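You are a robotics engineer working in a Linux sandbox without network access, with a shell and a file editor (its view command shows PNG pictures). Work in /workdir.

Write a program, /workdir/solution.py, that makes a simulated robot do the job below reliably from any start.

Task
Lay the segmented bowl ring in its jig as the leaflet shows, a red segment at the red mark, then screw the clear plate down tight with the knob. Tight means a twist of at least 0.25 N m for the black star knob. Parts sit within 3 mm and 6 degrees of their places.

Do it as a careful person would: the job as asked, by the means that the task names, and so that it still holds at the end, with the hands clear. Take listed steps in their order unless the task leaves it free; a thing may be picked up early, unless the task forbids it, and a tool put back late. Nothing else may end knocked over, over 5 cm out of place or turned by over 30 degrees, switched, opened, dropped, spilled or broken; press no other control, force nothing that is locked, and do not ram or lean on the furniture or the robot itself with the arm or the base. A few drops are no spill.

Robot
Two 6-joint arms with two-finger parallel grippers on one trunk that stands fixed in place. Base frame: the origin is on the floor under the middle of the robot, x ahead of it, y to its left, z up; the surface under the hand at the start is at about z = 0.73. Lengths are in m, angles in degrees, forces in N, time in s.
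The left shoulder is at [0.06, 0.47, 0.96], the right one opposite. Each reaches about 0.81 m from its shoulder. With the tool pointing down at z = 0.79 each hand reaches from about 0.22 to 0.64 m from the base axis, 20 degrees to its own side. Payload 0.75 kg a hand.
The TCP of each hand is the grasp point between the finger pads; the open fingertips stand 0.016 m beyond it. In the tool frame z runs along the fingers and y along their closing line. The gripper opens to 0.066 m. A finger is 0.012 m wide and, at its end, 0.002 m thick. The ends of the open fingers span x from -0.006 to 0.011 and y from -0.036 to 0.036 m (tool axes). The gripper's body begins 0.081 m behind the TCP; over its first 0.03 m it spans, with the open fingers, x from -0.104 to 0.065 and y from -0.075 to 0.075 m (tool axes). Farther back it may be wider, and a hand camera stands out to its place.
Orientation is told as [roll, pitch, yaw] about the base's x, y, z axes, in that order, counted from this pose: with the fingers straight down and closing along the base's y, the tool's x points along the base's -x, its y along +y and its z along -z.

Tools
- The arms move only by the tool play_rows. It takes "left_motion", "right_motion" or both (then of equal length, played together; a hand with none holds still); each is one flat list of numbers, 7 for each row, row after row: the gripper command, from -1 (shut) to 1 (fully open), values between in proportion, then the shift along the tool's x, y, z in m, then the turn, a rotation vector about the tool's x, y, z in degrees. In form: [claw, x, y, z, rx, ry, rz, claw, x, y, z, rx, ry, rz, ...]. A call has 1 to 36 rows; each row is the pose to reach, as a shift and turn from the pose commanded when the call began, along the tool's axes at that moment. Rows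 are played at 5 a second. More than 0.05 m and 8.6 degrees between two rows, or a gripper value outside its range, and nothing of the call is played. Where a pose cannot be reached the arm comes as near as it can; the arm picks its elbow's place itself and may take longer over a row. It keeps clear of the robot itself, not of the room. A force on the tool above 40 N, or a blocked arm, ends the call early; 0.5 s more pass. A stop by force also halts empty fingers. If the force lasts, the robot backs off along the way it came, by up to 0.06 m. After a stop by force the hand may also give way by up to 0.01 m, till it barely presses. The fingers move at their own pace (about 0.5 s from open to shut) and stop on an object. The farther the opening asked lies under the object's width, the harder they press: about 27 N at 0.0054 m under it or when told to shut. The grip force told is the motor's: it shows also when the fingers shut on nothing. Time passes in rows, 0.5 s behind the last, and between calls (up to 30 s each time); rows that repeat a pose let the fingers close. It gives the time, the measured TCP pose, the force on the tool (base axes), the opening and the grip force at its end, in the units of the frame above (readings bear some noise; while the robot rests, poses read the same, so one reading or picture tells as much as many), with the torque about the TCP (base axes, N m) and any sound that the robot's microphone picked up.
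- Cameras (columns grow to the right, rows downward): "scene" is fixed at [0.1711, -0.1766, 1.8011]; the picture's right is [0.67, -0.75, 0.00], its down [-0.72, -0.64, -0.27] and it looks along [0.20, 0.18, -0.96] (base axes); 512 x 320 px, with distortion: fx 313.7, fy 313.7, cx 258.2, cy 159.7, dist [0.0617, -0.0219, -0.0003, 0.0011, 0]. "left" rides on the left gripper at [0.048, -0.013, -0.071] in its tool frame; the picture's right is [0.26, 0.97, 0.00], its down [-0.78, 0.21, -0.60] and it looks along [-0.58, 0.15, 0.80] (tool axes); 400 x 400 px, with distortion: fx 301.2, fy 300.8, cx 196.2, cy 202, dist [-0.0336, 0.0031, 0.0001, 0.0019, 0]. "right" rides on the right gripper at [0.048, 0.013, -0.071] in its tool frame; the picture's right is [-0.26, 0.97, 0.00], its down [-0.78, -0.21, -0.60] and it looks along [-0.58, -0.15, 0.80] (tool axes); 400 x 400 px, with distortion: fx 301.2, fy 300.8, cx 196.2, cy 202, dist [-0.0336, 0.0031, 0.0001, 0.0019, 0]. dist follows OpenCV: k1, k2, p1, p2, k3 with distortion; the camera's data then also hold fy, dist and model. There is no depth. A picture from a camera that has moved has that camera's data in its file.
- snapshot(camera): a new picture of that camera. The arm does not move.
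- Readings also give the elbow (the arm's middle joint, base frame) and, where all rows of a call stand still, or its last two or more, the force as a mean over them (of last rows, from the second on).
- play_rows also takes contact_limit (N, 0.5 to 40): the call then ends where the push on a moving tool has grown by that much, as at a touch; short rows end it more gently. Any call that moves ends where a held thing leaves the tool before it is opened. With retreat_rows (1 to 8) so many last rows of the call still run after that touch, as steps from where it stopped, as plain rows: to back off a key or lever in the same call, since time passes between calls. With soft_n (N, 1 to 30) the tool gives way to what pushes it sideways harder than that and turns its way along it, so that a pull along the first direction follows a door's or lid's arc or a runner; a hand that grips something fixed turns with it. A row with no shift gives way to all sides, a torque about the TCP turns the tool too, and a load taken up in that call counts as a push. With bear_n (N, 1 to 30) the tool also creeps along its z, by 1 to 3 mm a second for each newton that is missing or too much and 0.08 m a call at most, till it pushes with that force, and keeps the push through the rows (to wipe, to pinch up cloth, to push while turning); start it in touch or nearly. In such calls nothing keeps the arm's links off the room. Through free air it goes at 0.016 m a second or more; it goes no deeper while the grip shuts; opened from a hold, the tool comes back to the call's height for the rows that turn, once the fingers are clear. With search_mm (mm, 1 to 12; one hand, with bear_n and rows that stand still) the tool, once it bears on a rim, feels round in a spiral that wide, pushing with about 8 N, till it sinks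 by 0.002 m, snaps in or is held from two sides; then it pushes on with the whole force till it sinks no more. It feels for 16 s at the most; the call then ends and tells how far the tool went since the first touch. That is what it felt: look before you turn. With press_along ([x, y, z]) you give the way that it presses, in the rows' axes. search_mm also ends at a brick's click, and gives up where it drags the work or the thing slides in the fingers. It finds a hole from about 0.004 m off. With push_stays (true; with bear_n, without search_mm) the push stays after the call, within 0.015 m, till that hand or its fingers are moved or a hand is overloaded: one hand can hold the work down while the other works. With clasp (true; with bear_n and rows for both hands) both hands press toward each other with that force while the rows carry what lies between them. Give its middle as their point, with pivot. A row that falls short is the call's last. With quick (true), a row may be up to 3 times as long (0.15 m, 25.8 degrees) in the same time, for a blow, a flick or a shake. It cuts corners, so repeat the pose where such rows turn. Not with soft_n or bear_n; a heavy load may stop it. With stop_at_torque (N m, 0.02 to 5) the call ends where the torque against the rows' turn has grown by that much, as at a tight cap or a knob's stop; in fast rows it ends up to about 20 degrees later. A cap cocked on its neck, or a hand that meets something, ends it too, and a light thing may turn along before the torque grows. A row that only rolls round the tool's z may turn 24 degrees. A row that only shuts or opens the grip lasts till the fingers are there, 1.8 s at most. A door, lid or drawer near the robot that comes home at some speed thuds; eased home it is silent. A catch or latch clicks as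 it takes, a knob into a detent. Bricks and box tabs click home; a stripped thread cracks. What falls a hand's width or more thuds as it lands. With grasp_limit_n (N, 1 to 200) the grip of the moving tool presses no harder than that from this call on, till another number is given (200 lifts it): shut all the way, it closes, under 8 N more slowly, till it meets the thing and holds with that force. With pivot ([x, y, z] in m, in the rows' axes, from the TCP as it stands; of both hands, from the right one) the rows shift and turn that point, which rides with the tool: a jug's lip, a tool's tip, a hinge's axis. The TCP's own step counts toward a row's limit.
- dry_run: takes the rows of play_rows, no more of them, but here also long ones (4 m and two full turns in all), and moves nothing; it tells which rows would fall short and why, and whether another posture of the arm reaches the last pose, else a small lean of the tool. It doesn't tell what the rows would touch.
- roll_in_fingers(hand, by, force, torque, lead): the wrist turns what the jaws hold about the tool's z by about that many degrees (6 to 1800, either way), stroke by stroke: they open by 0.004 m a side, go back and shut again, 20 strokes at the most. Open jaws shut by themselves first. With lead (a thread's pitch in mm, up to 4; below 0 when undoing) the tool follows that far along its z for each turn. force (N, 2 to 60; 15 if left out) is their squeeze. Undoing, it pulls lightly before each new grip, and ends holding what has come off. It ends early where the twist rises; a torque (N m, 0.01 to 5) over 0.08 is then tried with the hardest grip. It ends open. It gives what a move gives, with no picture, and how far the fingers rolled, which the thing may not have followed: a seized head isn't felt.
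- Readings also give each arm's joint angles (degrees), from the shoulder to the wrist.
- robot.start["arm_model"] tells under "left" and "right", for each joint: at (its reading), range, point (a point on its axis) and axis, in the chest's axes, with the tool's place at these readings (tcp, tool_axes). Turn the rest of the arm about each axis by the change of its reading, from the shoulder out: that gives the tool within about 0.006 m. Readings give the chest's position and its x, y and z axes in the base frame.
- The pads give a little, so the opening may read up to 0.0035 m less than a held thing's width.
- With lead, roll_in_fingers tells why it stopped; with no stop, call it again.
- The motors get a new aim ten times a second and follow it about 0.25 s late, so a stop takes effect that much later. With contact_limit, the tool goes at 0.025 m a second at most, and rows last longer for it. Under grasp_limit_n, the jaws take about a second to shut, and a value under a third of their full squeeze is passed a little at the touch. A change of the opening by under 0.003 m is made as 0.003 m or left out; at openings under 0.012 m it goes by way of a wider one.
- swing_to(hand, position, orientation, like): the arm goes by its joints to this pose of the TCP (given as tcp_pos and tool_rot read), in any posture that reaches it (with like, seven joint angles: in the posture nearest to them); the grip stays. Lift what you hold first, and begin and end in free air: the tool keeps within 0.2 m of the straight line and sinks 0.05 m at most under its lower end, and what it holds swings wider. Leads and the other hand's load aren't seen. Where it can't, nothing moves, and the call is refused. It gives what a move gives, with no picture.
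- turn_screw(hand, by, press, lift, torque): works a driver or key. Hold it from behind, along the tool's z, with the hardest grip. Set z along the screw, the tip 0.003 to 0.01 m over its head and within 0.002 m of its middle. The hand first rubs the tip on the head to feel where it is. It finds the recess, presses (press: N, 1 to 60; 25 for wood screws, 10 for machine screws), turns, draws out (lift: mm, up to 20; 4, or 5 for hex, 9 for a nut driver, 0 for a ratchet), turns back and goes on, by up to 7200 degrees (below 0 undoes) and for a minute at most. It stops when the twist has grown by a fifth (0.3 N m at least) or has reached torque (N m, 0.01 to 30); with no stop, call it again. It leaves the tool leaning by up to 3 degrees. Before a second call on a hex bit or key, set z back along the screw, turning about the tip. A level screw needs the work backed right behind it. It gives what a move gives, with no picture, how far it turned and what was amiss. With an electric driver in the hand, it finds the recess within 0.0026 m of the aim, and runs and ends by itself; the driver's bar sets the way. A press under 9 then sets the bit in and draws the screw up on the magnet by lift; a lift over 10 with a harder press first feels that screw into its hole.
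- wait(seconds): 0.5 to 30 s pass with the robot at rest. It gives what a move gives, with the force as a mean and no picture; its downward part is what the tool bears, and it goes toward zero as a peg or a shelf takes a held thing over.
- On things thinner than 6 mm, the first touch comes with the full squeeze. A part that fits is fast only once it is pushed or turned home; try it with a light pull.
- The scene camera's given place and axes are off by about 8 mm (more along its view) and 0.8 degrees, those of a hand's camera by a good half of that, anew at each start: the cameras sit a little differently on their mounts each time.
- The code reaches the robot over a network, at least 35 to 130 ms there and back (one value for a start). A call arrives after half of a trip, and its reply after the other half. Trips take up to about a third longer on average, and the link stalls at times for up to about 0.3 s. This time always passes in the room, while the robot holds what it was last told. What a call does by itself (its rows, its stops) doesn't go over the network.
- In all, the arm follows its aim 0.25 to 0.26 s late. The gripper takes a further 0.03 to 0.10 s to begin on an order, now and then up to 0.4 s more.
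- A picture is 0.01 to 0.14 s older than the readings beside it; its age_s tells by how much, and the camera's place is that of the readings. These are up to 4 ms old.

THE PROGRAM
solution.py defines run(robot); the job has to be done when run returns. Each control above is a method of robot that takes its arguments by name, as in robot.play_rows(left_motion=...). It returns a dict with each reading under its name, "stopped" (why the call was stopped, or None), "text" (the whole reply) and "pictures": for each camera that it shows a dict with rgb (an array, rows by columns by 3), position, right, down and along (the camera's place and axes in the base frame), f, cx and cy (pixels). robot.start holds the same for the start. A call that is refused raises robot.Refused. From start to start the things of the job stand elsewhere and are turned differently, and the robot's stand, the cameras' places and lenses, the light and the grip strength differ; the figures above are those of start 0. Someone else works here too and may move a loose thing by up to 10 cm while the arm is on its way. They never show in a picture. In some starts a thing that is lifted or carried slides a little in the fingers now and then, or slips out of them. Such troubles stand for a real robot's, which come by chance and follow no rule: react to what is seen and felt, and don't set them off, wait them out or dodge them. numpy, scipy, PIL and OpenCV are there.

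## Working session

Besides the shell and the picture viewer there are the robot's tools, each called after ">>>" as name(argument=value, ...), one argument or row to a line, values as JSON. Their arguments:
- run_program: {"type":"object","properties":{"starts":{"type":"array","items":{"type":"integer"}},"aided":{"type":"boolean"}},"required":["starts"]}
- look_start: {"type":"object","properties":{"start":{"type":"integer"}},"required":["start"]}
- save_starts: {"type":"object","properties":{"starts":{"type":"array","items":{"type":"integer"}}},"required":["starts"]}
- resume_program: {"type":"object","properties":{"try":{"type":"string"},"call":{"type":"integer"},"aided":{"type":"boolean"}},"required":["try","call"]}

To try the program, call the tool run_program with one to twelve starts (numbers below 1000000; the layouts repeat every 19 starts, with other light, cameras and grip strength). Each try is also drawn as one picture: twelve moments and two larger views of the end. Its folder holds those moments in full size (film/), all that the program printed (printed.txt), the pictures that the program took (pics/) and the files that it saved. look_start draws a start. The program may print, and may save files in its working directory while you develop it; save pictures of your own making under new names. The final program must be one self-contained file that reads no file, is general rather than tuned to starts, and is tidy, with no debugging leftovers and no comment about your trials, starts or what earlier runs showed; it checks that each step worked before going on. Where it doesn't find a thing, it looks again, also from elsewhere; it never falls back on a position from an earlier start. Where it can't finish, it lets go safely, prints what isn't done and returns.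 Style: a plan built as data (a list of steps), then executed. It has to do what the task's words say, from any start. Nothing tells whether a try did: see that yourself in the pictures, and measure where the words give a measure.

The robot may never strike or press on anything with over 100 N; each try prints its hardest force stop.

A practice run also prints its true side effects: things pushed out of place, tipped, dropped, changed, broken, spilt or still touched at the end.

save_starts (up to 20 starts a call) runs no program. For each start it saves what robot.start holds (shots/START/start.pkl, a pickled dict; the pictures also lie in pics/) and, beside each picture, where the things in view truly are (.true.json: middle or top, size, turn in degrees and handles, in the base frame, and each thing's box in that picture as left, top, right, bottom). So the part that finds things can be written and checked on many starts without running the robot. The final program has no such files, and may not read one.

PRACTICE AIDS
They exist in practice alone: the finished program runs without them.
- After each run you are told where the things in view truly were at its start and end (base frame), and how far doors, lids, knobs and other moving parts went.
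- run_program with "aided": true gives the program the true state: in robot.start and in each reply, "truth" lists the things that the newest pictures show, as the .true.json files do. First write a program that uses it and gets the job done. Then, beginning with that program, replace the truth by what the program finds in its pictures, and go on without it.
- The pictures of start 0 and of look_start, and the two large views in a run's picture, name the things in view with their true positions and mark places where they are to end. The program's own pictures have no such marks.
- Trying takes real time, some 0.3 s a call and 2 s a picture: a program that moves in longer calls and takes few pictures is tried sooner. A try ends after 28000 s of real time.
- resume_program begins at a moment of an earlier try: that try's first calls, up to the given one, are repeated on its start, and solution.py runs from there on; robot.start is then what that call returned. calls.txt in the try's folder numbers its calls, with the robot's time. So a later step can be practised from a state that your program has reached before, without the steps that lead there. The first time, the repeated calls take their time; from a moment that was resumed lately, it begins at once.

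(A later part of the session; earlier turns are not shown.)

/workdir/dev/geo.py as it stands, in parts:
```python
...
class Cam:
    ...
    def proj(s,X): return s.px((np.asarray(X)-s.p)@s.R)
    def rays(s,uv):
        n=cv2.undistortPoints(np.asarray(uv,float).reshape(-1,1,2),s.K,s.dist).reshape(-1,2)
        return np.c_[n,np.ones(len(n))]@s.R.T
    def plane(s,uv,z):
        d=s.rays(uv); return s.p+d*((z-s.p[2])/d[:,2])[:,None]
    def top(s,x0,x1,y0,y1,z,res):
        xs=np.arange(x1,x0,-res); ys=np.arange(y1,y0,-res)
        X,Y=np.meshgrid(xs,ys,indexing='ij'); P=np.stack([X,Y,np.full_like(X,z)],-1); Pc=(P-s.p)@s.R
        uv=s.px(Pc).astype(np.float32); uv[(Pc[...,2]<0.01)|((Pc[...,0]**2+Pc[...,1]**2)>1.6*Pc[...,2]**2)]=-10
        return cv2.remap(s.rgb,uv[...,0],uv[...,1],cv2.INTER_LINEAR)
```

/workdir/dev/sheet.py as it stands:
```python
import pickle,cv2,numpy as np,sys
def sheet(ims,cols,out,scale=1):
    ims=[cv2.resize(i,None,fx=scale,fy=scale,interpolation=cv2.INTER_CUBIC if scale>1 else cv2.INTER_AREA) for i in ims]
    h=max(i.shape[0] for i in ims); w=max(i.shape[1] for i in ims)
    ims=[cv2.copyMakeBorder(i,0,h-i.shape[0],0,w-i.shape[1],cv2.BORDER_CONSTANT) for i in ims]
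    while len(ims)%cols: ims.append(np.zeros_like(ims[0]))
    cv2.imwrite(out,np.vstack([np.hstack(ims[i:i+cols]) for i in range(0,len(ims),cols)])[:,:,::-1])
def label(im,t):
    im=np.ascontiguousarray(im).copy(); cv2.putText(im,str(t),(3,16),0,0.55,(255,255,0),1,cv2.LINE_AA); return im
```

View /workdir/dev/a.png

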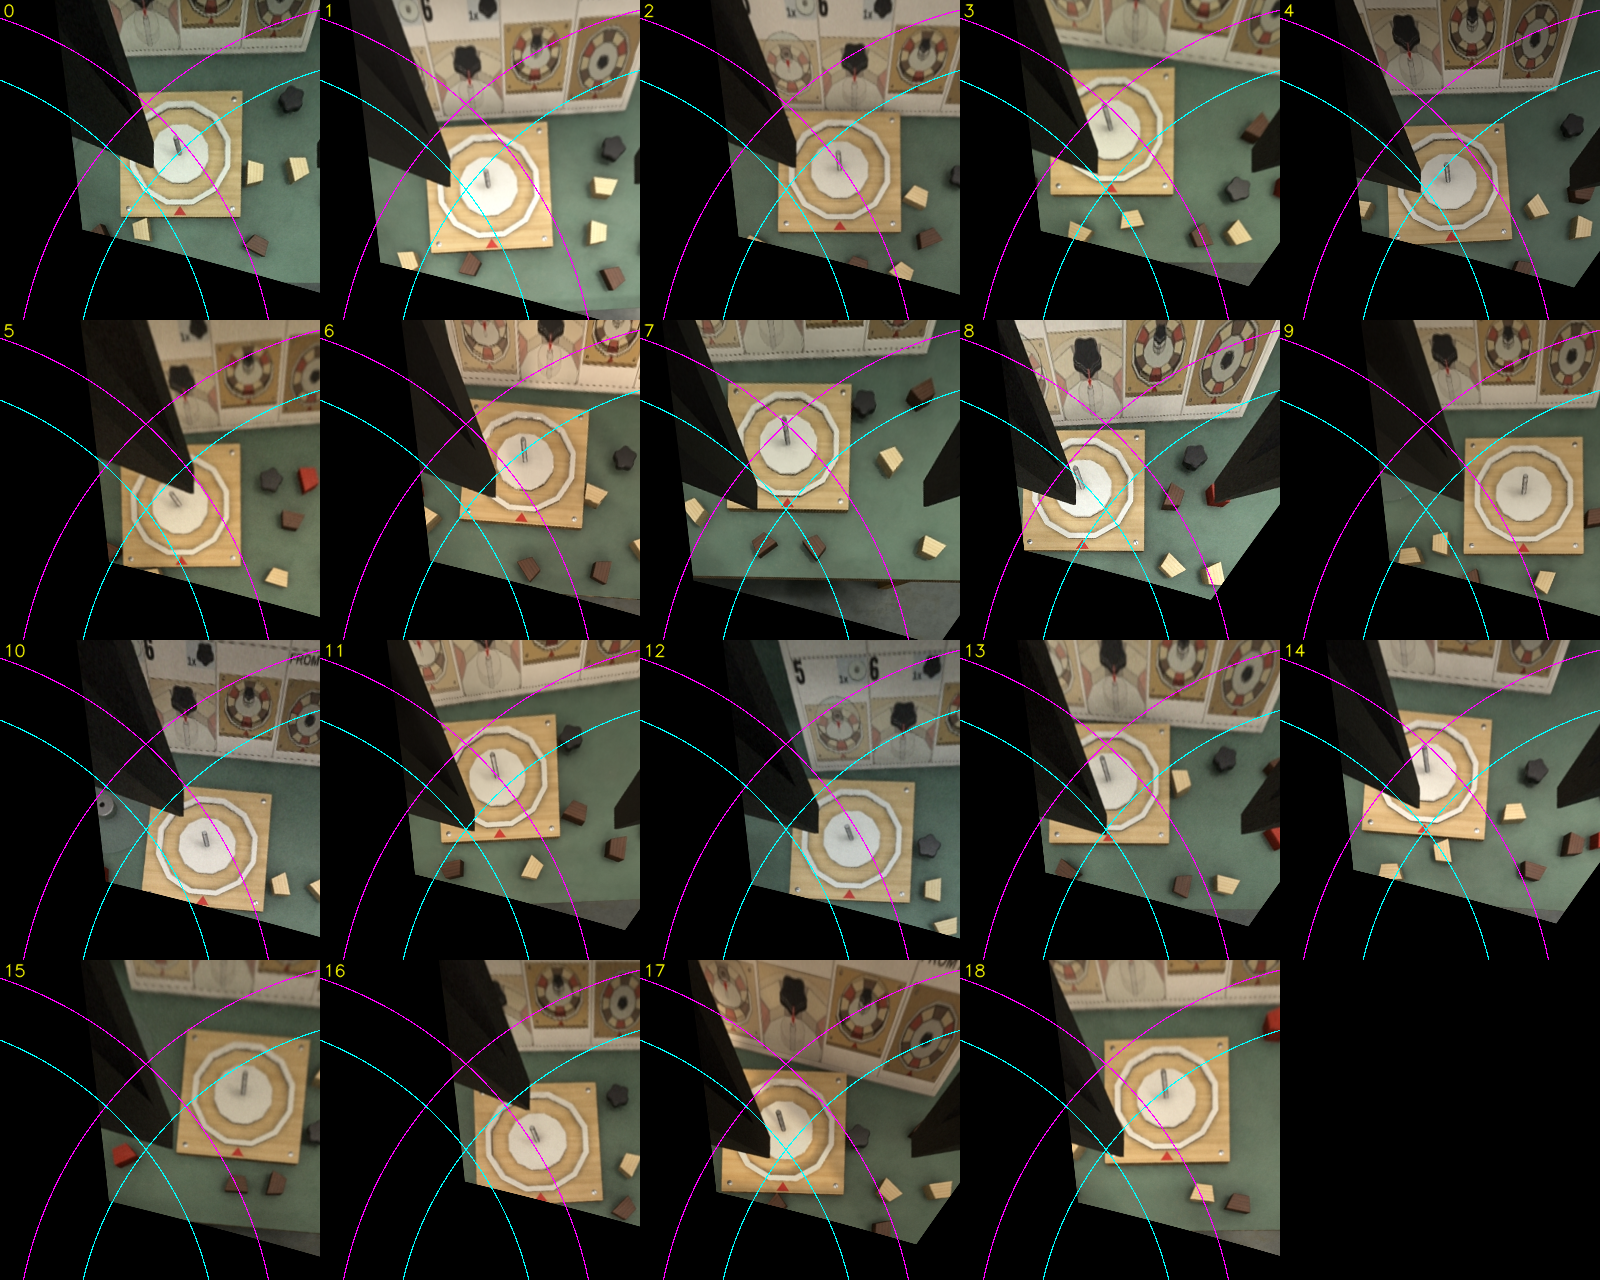

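View /workdir/dev/b.png

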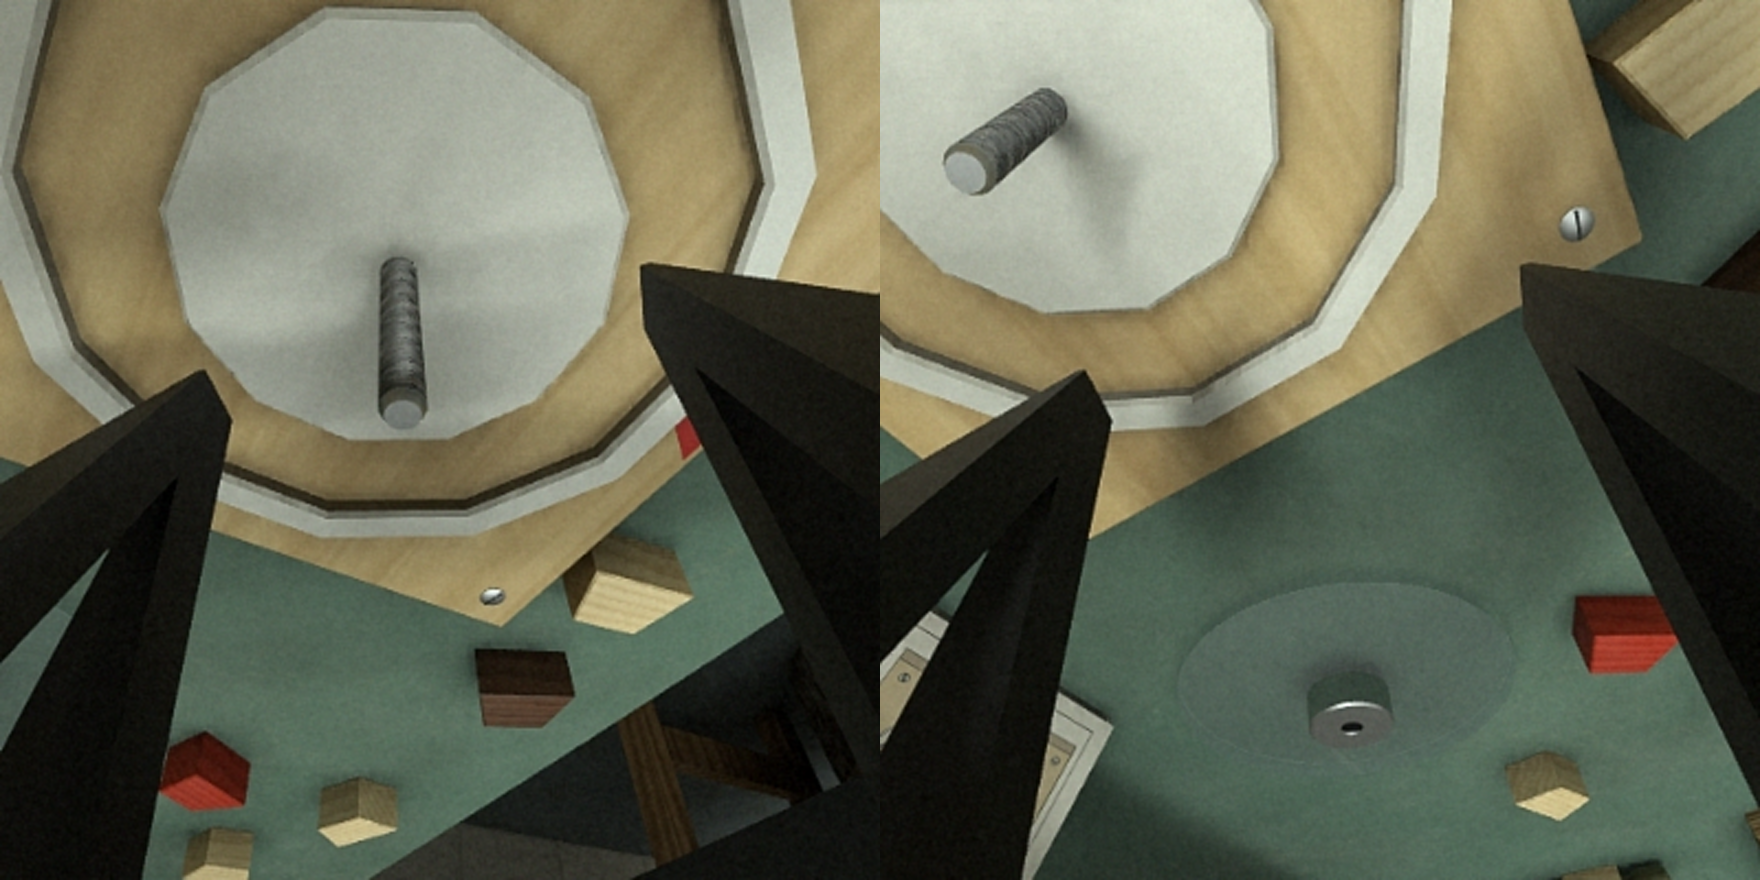

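```bash
cd /workdir
cd dev; cat > fitjig.py <<'E'
from sheet import *; from geo import *
from scipy.optimize import least_squares
from scipy.ndimage import map_coordinates, gaussian_filter
def poly(a,z,n=12,ph=0):
    t=(np.arange(n+1)-0.5)*2*np.pi/n+ph; r=a/np.cos(np.pi/n); return np.c_[r*np.cos(t),r*np.sin(t),np.full(n+1,z)]
def whiteness(rgb):
    f=cv2.GaussianBlur(rgb.astype(np.float32),(0,0),0.7)+4
    return np.log(f[...,2]/f[...,0]),f
if __name__=='__main__':
    d=pickle.load(open('../runs/004_start0/log.pkl','rb'))
    S=[l for l in d['log'] if l['kind']=='snap']
    ims=[]
    for i in (0,3,5,9):
        c=Cam(S[i]['pic']); im=c.top(0.345,0.595,-0.18,0.07,0.745,0.0004)
        ims.append(label(im,i))
    sheet(ims,2,'a.png')
    rgb=S[9]['pic']['rgb']
    for n,(u,v) in dict(white=(200,60),wood=(300,40),green=(150,290),pale=(285,275),dark=(235,322),red=(92,360),finger=(370,200),wall=(180,230),cham=(180,234)).items(): print(n,rgb[v,u])
E
python3 fitjig.py
```

```text
white [162 169 156]
wood [158 143  99]
green [77 98 83]
pale [197 183 136]
dark [84 62 47]
red [157  60  44]
finger [24 21 17]
wall [38 33 20]
cham [ 98 102  87]
```

View /workdir/dev/a.png

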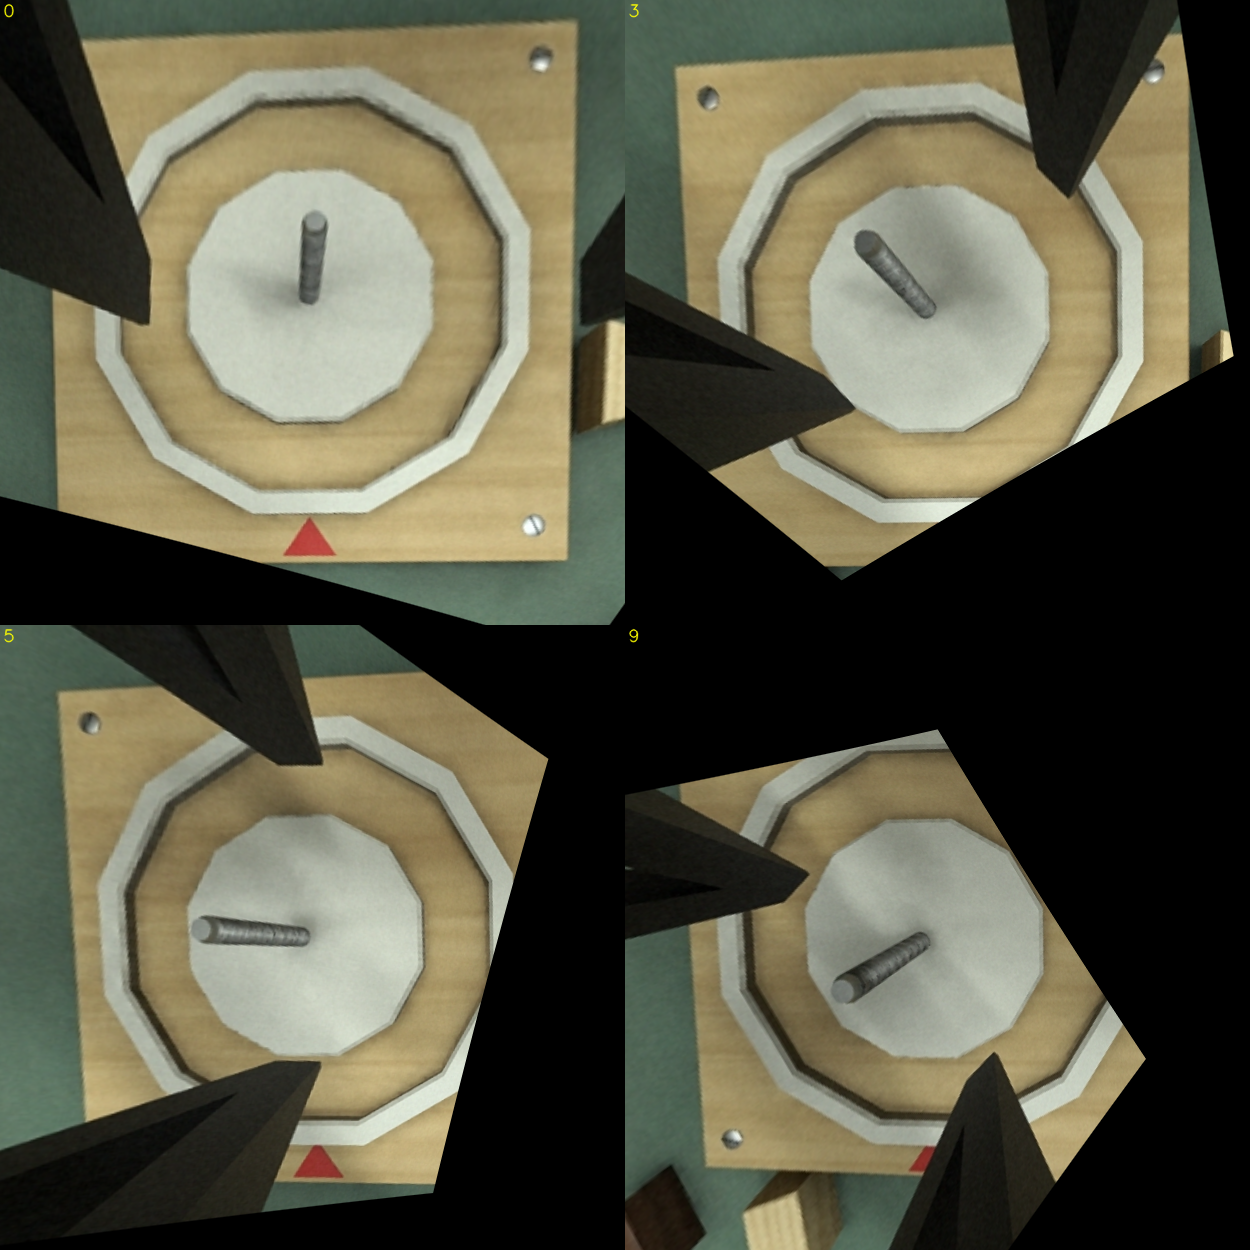

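```bash
cd /workdir/dev; cat > fitjig.py <<'E'
from sheet import *; from geo import *
from scipy.optimize import least_squares
from scipy.ndimage import map_coordinates, gaussian_filter1d
def poly(a,z,n=12):
    t=(np.arange(n+1)-0.5)*2*np.pi/n; r=a/np.cos(np.pi/n); return np.c_[r*np.cos(t),r*np.sin(t),np.full(n+1,z)]
def samples(P,m):
    a=np.linspace(0.1,0.9,m)[None,:,None]
    X=(P[:-1,None]*(1-a)+P[1:,None]*a).reshape(-1,3); T=np.repeat(np.diff(P,axis=0),m,0); T/=np.linalg.norm(T,axis=1)[:,None]
    return X,T
def search(c,feat,X,T,reach,sign,minstep=8):
    """edge along outward normal (T x z); sign=-1: feature falls outward"""
    uv=c.proj(X); t=c.proj(X+T*1e-3)-uv; t/=np.linalg.norm(t,axis=1)[:,None]; n=np.c_[t[:,1],-t[:,0]]
    o=c.proj(X+np.cross(T,[0,0,1])*1e-3)-uv; n*=np.sign((o*n).sum(1))[:,None]
    s=np.arange(-reach-2,reach+2.01,0.5)
    pr=0
    for k in (-1.5,0,1.5):
        q=uv[:,None]+n[:,None]*s[None,:,None]+k*t[:,None]
        pr=pr+map_coordinates(feat,[q[...,1],q[...,0]],order=1,cval=np.nan)/3
    g=sign*gaussian_filter1d(pr,1.6,axis=1,order=1,mode='nearest')*4
    g=np.nan_to_num(g[:,3:-3]); s=s[3:-3]; i=np.clip(g.argmax(1),1,len(s)-2); r=np.arange(len(X))
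    a,b,d=g[r,i-1],g[r,i],g[r,i+1]; off=s[i]+0.5*np.clip(0.5*(a-d)/(a-2*b+d-1e-9),-1,1)
    ok=(b>minstep)&(b>=a)&(b>=d)&np.isfinite(pr).all(1)&(((X-c.p)@c.R)[:,2]>0.02)
    return uv+n*off[:,None],n,ok
def fingers(rgb):
    g=cv2.GaussianBlur(rgb.max(2),(0,0),1.5)<45
    g=cv2.morphologyEx(g.astype(np.uint8),cv2.MORPH_OPEN,np.ones((9,9)))
    return cv2.dilate(g,np.ones((9,9)))>0
def perturb(c,R0,p0,x):
    c.R=Rot.from_rotvec(x[:3]).as_matrix()@R0; c.p=p0+x[3:]
DIM=dict(ro=0.085,zr=0.746,b=0.100,zb=0.740,disc=0.0475,zd=0.745)
def model(D):
    return [('rim',)+samples(poly(D['ro'],D['zr']),10),('board',)+samples(poly(D['b'],D['zb'],4),40),('disc',)+samples(poly(D['disc'],D['zd']),6)]
def feats(rgb):
    f=rgb.astype(np.float32); return dict(rim=f[...,2],disc=f[...,2],board=f[...,0])
def locate(c):
    """camera -> jig frame (jig centre at origin)"""
    res=0.002; im=c.top(0.25,0.75,-0.3,0.25,0.745,res).astype(np.float32)
    w=im[...,2]; w=np.clip(w/np.percentile(w,97),0,1)*(im[...,2]>0.78*im[...,0])*(im[...,0]>0.88*im[...,1])
    r=np.hypot(*np.mgrid[-50:51,-50:51])*res
    k=1.0*(r<0.047)+2.0*((r>0.076)&(r<0.086))-1.5*((r>0.051)&(r<0.073))-1.5*((r>0.089)&(r<0.1))
    sc=cv2.filter2D(w.astype(np.float32),-1,k.astype(np.float32),borderType=cv2.BORDER_CONSTANT); i,j=np.unravel_index(sc.argmax(),sc.shape)
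    return np.array([0.75-i*res,0.25-j*res,0])
def track(c,D,reaches=(14,10,6,4,3,2)):
    F=feats(c.rgb); fm=fingers(c.rgb)
    for reach in reaches:
        obs=[]
        for name,X,T in model(D):
            q,n,ok=search(c,F[name],X,T,reach,-1)
            ok&=~fm[np.clip(q[:,1].astype(int),0,399),np.clip(q[:,0].astype(int),0,399)]
            obs.append((name,X,q,n,ok))
        R0,p0=c.R,c.p
        X=np.vstack([o[1][o[4]] for o in obs]);q=np.vstack([o[2][o[4]] for o in obs]);n=np.vstack([o[3][o[4]] for o in obs])
        def f(x):
            perturb(c,R0,p0,x); return np.r_[((c.proj(X)-q)*n).sum(1),x[:3]*5,x[3:]*30]
        r=least_squares(f,np.zeros(6),loss='cauchy',f_scale=reach/5,x_scale=[1,1,1,.2,.2,.2]); f(r.x)
    return obs,np.median(abs(r.fun))
def draw(c,edges,sc=2):
    im=cv2.resize(c.rgb,None,fx=sc,fy=sc,interpolation=cv2.INTER_CUBIC)
    for X in edges:
        for u in c.proj(X[((X-c.p)@c.R)[:,2]>0.03]):
            if abs(u).max()<2000: cv2.circle(im,tuple(np.round(((u+.5)*sc-.5)*16).astype(int)),12,(255,0,255),-1,cv2.LINE_AA,4)
    return im
if __name__=='__main__':
    d=pickle.load(open('../runs/004_start0/log.pkl','rb'))
    S=[l for l in d['log'] if l['kind']=='snap']
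    idx=list(range(14))+[31,32,33]
    C=[];O=[]
    for i in idx:
        c=Cam(S[i]['pic']); j=locate(c); c.p=c.p-j; o,e=track(c,DIM); C.append(c); O.append(o)
    D=dict(DIM)
    for it in range(3):
        keys=['zr','b','disc','zd']; base=[(c.R,c.p) for c in C]
        def f(x):
            E=dict(D); E.update({k:D[k]+v for k,v in zip(keys,x)}); M=model(E); out=[]
            for k,(c,o) in enumerate(zip(C,O)):
                perturb(c,*base[k],x[len(keys)+6*k:][:6])
                for m,(name,X,q,n,ok) in zip(M,o): out.append(((c.proj(m[1][ok])-q[ok])*n[ok]).sum(1))
            return np.concatenate(out)
        r=least_squares(f,np.zeros(len(keys)+6*len(C)),loss='cauchy',f_scale=0.4,max_nfev=15,x_scale='jac'); f(r.x)
        D.update({k:D[k]+v for k,v in zip(keys,r.x)}); print({k:round(v*1000,2) for k,v in D.items()},np.median(abs(r.fun)))
        O=[track(c,D,(3,2))[0] for c in C]
    for i,c in zip(idx,C):
        c0=Cam(S[i]['pic']); print(i,Rot.from_matrix(c.R@c0.R.T).as_rotvec(degrees=True).round(2),((c0.p-c.p)*1000).round(1))
    pickle.dump((idx,C,D),open('cams004.pkl','wb'))
    sheet([draw(C[k],[m[1] for m in model(D)],1.5) for k in (0,3,9,12,14,16)],3,'a.png')
E
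time python3 fitjig.py
```

```text
{'ro': 85.0, 'zr': np.float64(746.06), 'b': np.float64(103.6), 'zb': 740.0, 'disc': np.float64(48.34), 'zd': np.float64(744.43)} 0.125834236567347
{'ro': 85.0, 'zr': np.float64(746.63), 'b': np.float64(104.58), 'zb': 740.0, 'disc': np.float64(48.41), 'zd': np.float64(744.82)} 0.06912319870715032
{'ro': 85.0, 'zr': np.float64(746.64), 'b': np.float64(104.59), 'zb': 740.0, 'disc': np.float64(48.41), 'zd': np.float64(744.84)} 0.06794659160115232
0 [ 2.08  2.82 -0.35] [463.4 -45.5  -2.9]
1 [ 2.17  2.75 -0.76] [462.6 -46.1  -2.7]
2 [ 2.69  2.55 -0.83] [ 4.649e+02 -4.440e+01 -4.000e-01]
3 [ 2.6   2.55 -0.93] [464.6 -44.6  -0.9]
4 [ 3.26  2.62 -0.59] [464.5 -41.9   2.6]
5 [ 3.07  2.68 -0.82] [464.2 -42.1   2.2]
6 [3.28 2.93 0.78] [460.7 -40.6   4.1]
7 [ 3.25  3.13 -0.49] [461.8 -40.9   3.9]
8 [3.23 3.03 0.55] [461.1 -40.4   4.2]
9 [ 3.09  3.28 -0.54] [461.5 -41.    3.9]
10 [2.91 2.92 0.56] [461.8 -41.3   2.8]
11 [2.65 3.21 0.27] [461.5 -42.7   2.9]
12 [ 2.7   2.78 -0.99] [464.4 -43.1   0.7]
13 [ 2.54  2.81 -0.85] [ 4.639e+02 -4.340e+01  1.000e-01]
31 [2.45 3.01 0.47] [ 4.618e+02 -4.310e+01  1.000e-01]
32 [2.51 3.03 0.45] [ 4.616e+02 -4.320e+01 -3.000e-01]
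33 [ 2.67  2.75 -1.28] [464.6 -43.4   0.8]
real	0m8.199s
user	0m11.876s
sys	0m0.148s
```

View /workdir/dev/a.png

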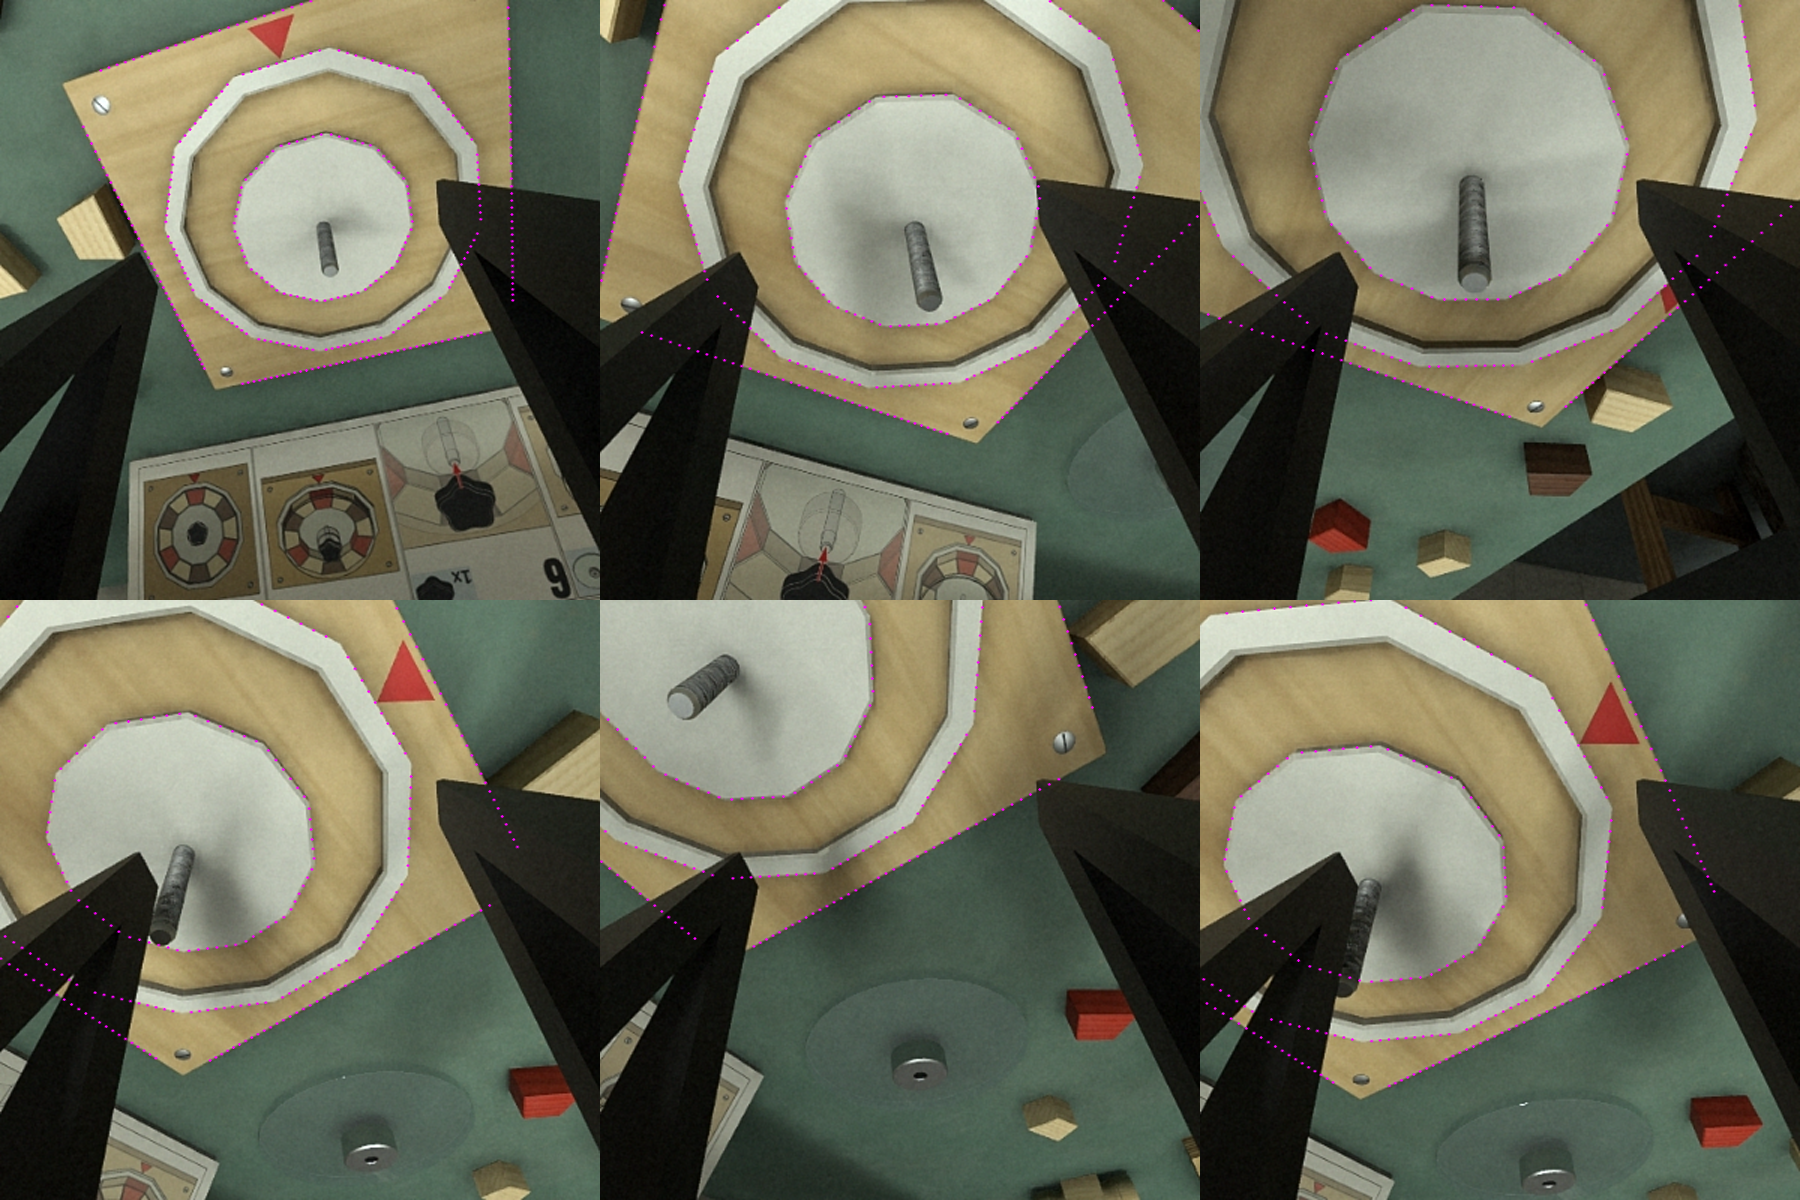

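```bash
cd /workdir/dev; cat > fit2.py <<'E'
from fitjig import *
import json
idx,C,D=pickle.load(open('cams004.pkl','rb'))
def view_angle(c,X,T):
    o=np.cross(T,[0,0,1]); v=c.p-X; return (v*o).sum(1)/v[:,2]   # >0: camera outside
def fitedge(a,z,sign,sel,ch=2,fixz=False,reach=1.5,ms=5):
    for it in range(4):
        obs=[]
        for c in C:
            X,T=samples(poly(a,z),10); q,n,ok=search(c,c.rgb[...,ch].astype(np.float32),X,T,reach,sign,ms)
            fm=fingers(c.rgb); ok&=~fm[np.clip(q[:,1].astype(int),0,399),np.clip(q[:,0].astype(int),0,399)]
            ok&=sel(view_angle(c,X,T))&(np.linalg.norm(X-c.p,axis=1)<0.17); obs.append((c,q,n,ok))
        def f(x):
            X,T=samples(poly(x[0],z if fixz else x[1]),10); return np.concatenate([((c.proj(X[ok])-q[ok])*n[ok]).sum(1) for c,q,n,ok in obs])
        r=least_squares(f,[a,z],loss='cauchy',f_scale=0.3,x_scale=1e-3); a=r.x[0]; z=z if fixz else r.x[1]
    return round(a*1e3,2),round(z*1e3,2),len(r.fun),np.median(abs(r.fun)).round(2)
print('rim wall foot',fitedge(0.0755,0.74,-1,lambda v:v<-0.4,0))
print('rim chamfer low (wall seen)',fitedge(0.0755,0.745,1,lambda v:v<-0.4))
print('rim chamfer low (wall hidden)',fitedge(0.0755,0.745,1,lambda v:(v>0)&(v<0.5)))
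print('rim chamfer top',fitedge(0.077,D['zr'],1,lambda v:v<0.1,fixz=True))
print('disc chamfer low',fitedge(0.0484,0.745,-1,lambda v:(v>-0.5)&(v<0.)))
print('disc chamfer top',fitedge(0.047,D['zr'],-1,lambda v:v>-0.1,fixz=True))
print('disc far',fitedge(0.047,D['zr'],-1,lambda v:v<-1.1))
# segments
def segverts(p,lo,li,w,h,z0):
    v=np.array([[-lo/2,w/2],[-li/2,-w/2],[li/2,-w/2],[lo/2,w/2]]); cs,sn=np.cos(p[2]),np.sin(p[2]); v=v@np.array([[cs,sn],[-sn,cs]])+p[:2]
    return np.r_[np.c_[v,np.full(4,z0)],np.c_[v,np.full(4,z0+h)]]
T=[t for t in json.load(open('../shots/0/pics/000_scene.true.json'))['things'] if 'segment' in t['name']]
ims=[]
for k in (0,4,9,14):
    E=[]
    for t in T:
        V=segverts(np.array([t['centre'][0]-0.467,t['centre'][1]+0.05,np.radians(t['yaw'])]),.04,.026,.026,.022,0.728)
        E.append(samples(V[[4,5,6,7,4]],4)[0])
    ims.append(draw(C[k],E,1.5))
sheet(ims,2,'a.png')
E
time python3 fit2.py
```

```text
rim wall foot (np.float64(75.43), np.float64(740.5), 29, np.float64(0.05))
rim chamfer low (wall seen) (np.float64(75.32), np.float64(745.16), 38, np.float64(0.05))
rim chamfer low (wall hidden) (np.float64(75.37), np.float64(744.72), 94, np.float64(0.07))
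rim chamfer top (np.float64(76.89), np.float64(746.64), 230, np.float64(0.07))
disc chamfer low (np.float64(48.51), np.float64(744.36), 133, np.float64(0.15))
disc chamfer top (np.float64(46.97), np.float64(746.64), 256, np.float64(0.09))
disc far (np.float64(47.0), np.float64(746.64), 0, np.float64(nan))
numpy/_core/fromnumeric.py:3860: RuntimeWarning: Mean of empty slice.
  return _methods._mean(a, axis=axis, dtype=dtype,
numpy/_core/_methods.py:144: RuntimeWarning: invalid value encountered in scalar divide
  ret = ret.dtype.type(ret / rcount)

real	0m2.517s
user	0m2.681s
sys	0m0.147s
```

View /workdir/dev/a.png

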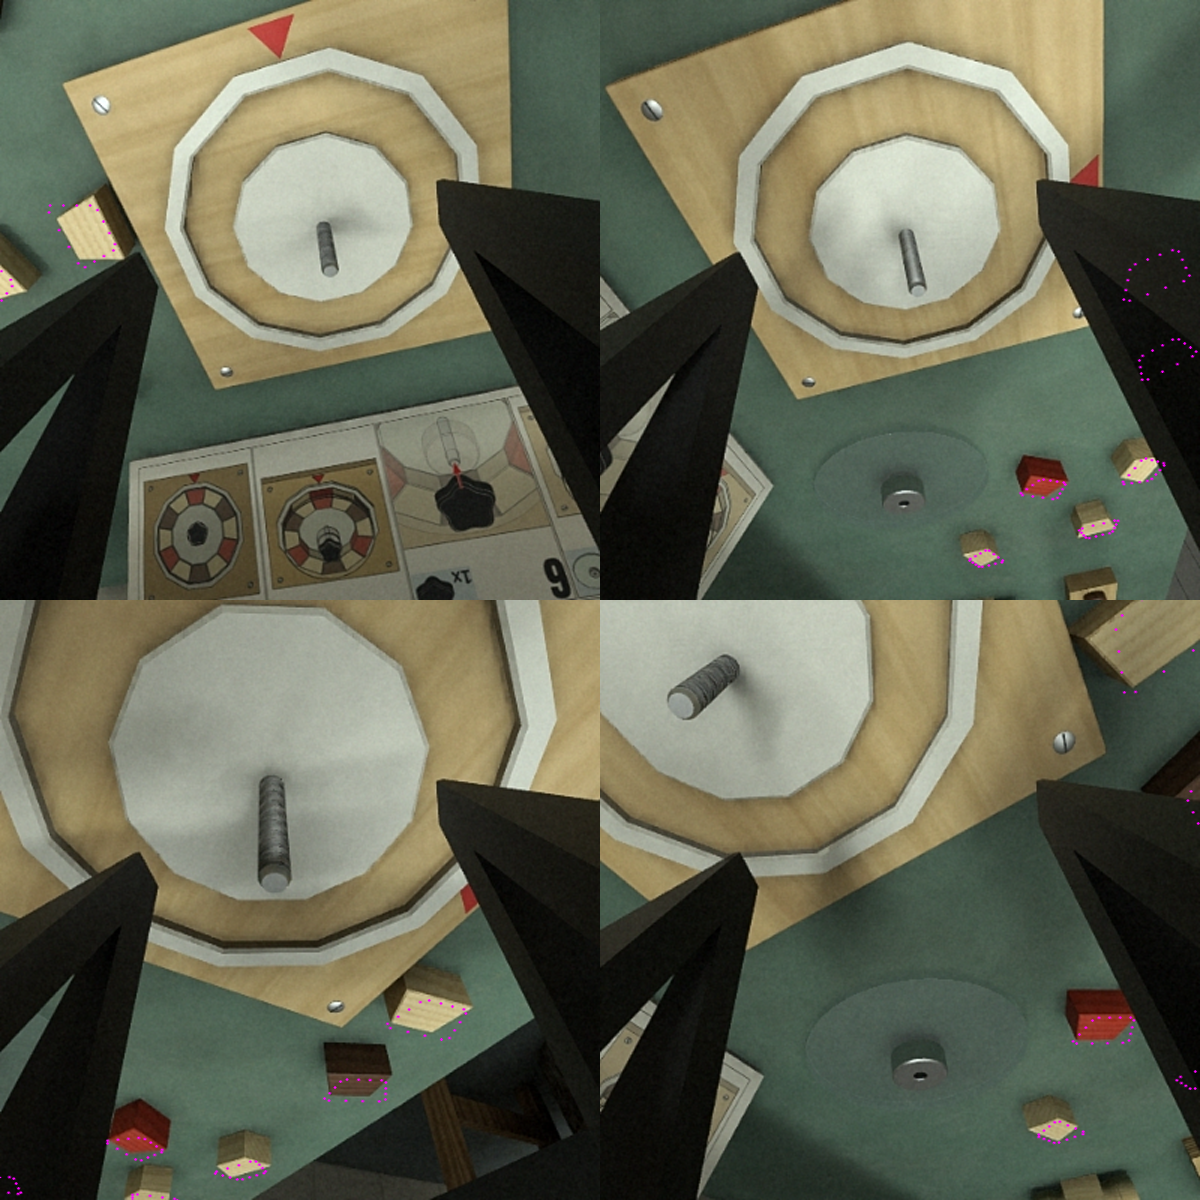

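```bash
cd /workdir/dev; cat > fit3.py <<'E'
from fitjig import *
import json
idx,C,D=pickle.load(open('cams004.pkl','rb'))
def segverts(p,lo,li,w,h,z0):
    v=np.array([[-lo/2,-w/2],[lo/2,-w/2],[li/2,w/2],[-li/2,w/2]]); cs,sn=np.cos(p[2]),np.sin(p[2]); v=v@np.array([[cs,sn],[-sn,cs]])+p[:2]
    return np.r_[np.c_[v,np.full(4,z0)],np.c_[v,np.full(4,z0+h)]]
def csearch(c,X,T,reach):
    uv=c.proj(X); t=c.proj(X+T*1e-3)-uv; t/=np.linalg.norm(t,axis=1)[:,None]; n=np.c_[t[:,1],-t[:,0]]
    s=np.arange(-reach-2,reach+2.01,0.5); q=uv[:,None]+n[:,None]*s[None,:,None]
    pr=np.stack([map_coordinates(c.rgb[...,k].astype(float),[q[...,1],q[...,0]],order=1,cval=np.nan) for k in range(3)],-1)
    g=np.nan_to_num(np.linalg.norm(gaussian_filter1d(pr,1.4,axis=1,order=1,mode='nearest'),axis=2))[:,3:-3]*4; s=s[3:-3]
    i=np.clip(g.argmax(1),1,len(s)-2); r=np.arange(len(X)); a,b,d=g[r,i-1],g[r,i],g[r,i+1]; off=s[i]+0.5*np.clip(0.5*(a-d)/(a-2*b+d-1e-9),-1,1)
    q=uv+n*off[:,None]; fm=fingers(c.rgb)
    ok=(b>14)&(b>=a)&(b>=d)&np.isfinite(pr).all((1,2))&(((X-c.p)@c.R)[:,2]>0.02)&~fm[np.clip(q[:,1].astype(int),0,399),np.clip(q[:,0].astype(int),0,399)]
    return q,n,ok
def segedges(V,cp):
    vis=[np.cross(V[(i+1)%4]-V[i],[0,0,1])@(cp-V[i])>0 for i in range(4)]
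    return [(4+i,4+(i+1)%4) for i in range(4)]+[(i,(i+1)%4) for i in range(4) if vis[i]]+[(i,i+4) for i in range(4) if vis[i] or vis[i-1]]
a=np.linspace(0.2,0.8,5)[:,None]
def pts(V,E): return np.vstack([V[i]*(1-a)+V[j]*a for i,j in E]),np.vstack([np.tile((V[j]-V[i])/np.linalg.norm(V[j]-V[i]),(5,1)) for i,j in E])
T=[t for t in json.load(open('../shots/0/pics/000_scene.true.json'))['things'] if 'segment' in t['name']]
TR=np.array([[*t['centre'][:2],np.radians(t['yaw'])] for t in T])
def unpack(x):
    cs,sn=np.cos(x[2]),np.sin(x[2]); P=TR.copy(); P[:,:2]=((TR[:,:2]-x[:2])@np.array([[cs,-sn],[sn,cs]]))/x[3]; P[:,2]-=x[2]
    P+=x[9:].reshape(-1,3); return [segverts(p,*x[4:9]) for p in P]
x=np.r_[0.467,-0.049,0,1,0.04,0.026,0.026,0.022,0.726,np.zeros(36)]
for reach in (6,4,3,2,2):
    obs=[]; VV=unpack(x)
    for c in C:
        for k,V in enumerate(VV):
            u=c.proj(V)
            if ((V-c.p)@c.R)[:,2].min()<0.03 or u.max(0).min()<0 or u.min(0).max()>400: continue
            E=segedges(V,c.p); X,Tn=pts(V,E); q,n,ok=csearch(c,X,Tn,reach)
            if ok.sum()>8: obs.append((c,k,E,q,n,ok))
    def f(x):
        VV=unpack(x); return np.concatenate([((c.proj(pts(VV[k],E)[0][ok])-q[ok])*n[ok]).sum(1) for c,k,E,q,n,ok in obs]+[(x[9:].reshape(-1,3)/[3e-4,3e-4,.005]).ravel()*1.0])
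    r=least_squares(f,x,loss='cauchy',f_scale=max(.5,reach/4),x_scale='jac',max_nfev=12); x=r.x
    print((x[:9]*[1e3,1e3,57.3,1,1e3,1e3,1e3,1e3,1e3]).round(3),len(r.fun),np.median(abs(r.fun)).round(3))
print((x[9:].reshape(-1,3)*[1e3,1e3,57.3]).round(1).T)
ims=[]
for k in (0,4,9,14):
    ims.append(draw(C[k],[pts(V,segedges(V,C[k].p))[0] for V in unpack(x)],1.5))
sheet(ims,2,'a.png')
# stud & hub circles
def circ(cx,cy,r,z,n=40):
    t=np.arange(n)*2*np.pi/n; return np.c_[cx+r*np.cos(t),cy+r*np.sin(t),np.full(n,z)],np.c_[-np.sin(t),np.cos(t),0*t]
def fitc(y,cams,reaches=(4,3,2,1.5),free=(0,1,2,3)):
    y=np.array(y,float); free=list(free)
    for reach in reaches:
        obs=[(c,)+csearch(c,*circ(*y),reach) for c in cams]
        def f(v):
            z=y.copy(); z[free]=v; return np.concatenate([((c.proj(circ(*z)[0][ok])-q[ok])*n[ok]).sum(1) for c,q,n,ok in obs])
        r=least_squares(f,y[free],loss='cauchy',f_scale=.5,x_scale=1e-3); y[free]=r.x
    print((y*1e3).round(2),len(r.fun),np.median(abs(r.fun)).round(2)); return y
c=C[9]; d=c.rays([[182.5,187.5]])[0]; t=-(c.p[:2]@d[:2])/(d[:2]@d[:2]); print('stud top',c.p+t*d)
y=fitc([0,0,0.003,(c.p+t*d)[2]],[C[k] for k in (9,14,15,7,5)],(2,1.5,1.5))
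h=fitc([0.065,0.25,0.016,x[8]+0.024],[C[k] for k in (4,5,12,13,14,15,16)])
fitc([h[0],h[1],0.0045,h[3]],[C[k] for k in (4,5,12,13,14,15,16)],(2,1.5),(2,))
print('mark',C[0].plane([[166,16],[196,10],[186,38]],0.7405)*1e3)
E
time python3 fit3.py
```

```text
[ 4.64889e+02 -5.00710e+01 -4.60000e-02  1.00000e+00  3.92400e+01
  2.56280e+01  2.57600e+01  2.08710e+01  7.25917e+02] 1945 0.301
[ 4.64841e+02 -4.98600e+01  2.90000e-02  1.00100e+00  3.96490e+01
  2.57790e+01  2.58860e+01  2.09360e+01  7.25905e+02] 1970 0.24
[ 4.64841e+02 -4.99090e+01  2.20000e-02  1.00100e+00  3.96780e+01
  2.58980e+01  2.58970e+01  2.10080e+01  7.25819e+02] 1972 0.22
[ 4.64828e+02 -4.98450e+01  1.20000e-02  1.00100e+00  3.97050e+01
  2.59320e+01  2.58920e+01  2.10460e+01  7.25783e+02] 1980 0.204
[ 4.64831e+02 -4.98410e+01  1.30000e-02  1.00100e+00  3.97040e+01
  2.59370e+01  2.58960e+01  2.10370e+01  7.25791e+02] 1977 0.201
[[-0.1  0.   0.2 -0.5 -0.  -0.4  0.   0.5  0.  -0.8  0.   0. ]
 [ 0.9 -0.1  0.7 -0.  -0.  -0.1  0.   0.1 -0.  -0.8  0.   0.3]
 [ 0.   0.  -0.   0.  -0.  -0.   0.  -0.  -0.   0.1 -0.  -0. ]]
stud top [9.27873999e-05 5.76344654e-05 7.96412268e-01]
[1.7000e-01 1.8000e-01 3.0700e+00 7.9693e+02] 185 0.34
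[ 65.63 247.46  19.08 750.36] 172 0.29
[ 65.63 247.46   4.06 750.36] 268 0.44
mark [[-1.03082522e+02 -9.55963317e+00  7.40500000e+02]
 [-1.01039795e+02  1.09922836e+01  7.40500000e+02]
 [-8.65514047e+01 -1.97792772e-01  7.40500000e+02]]
real	0m15.075s
user	0m19.091s
sys	0m0.144s
```

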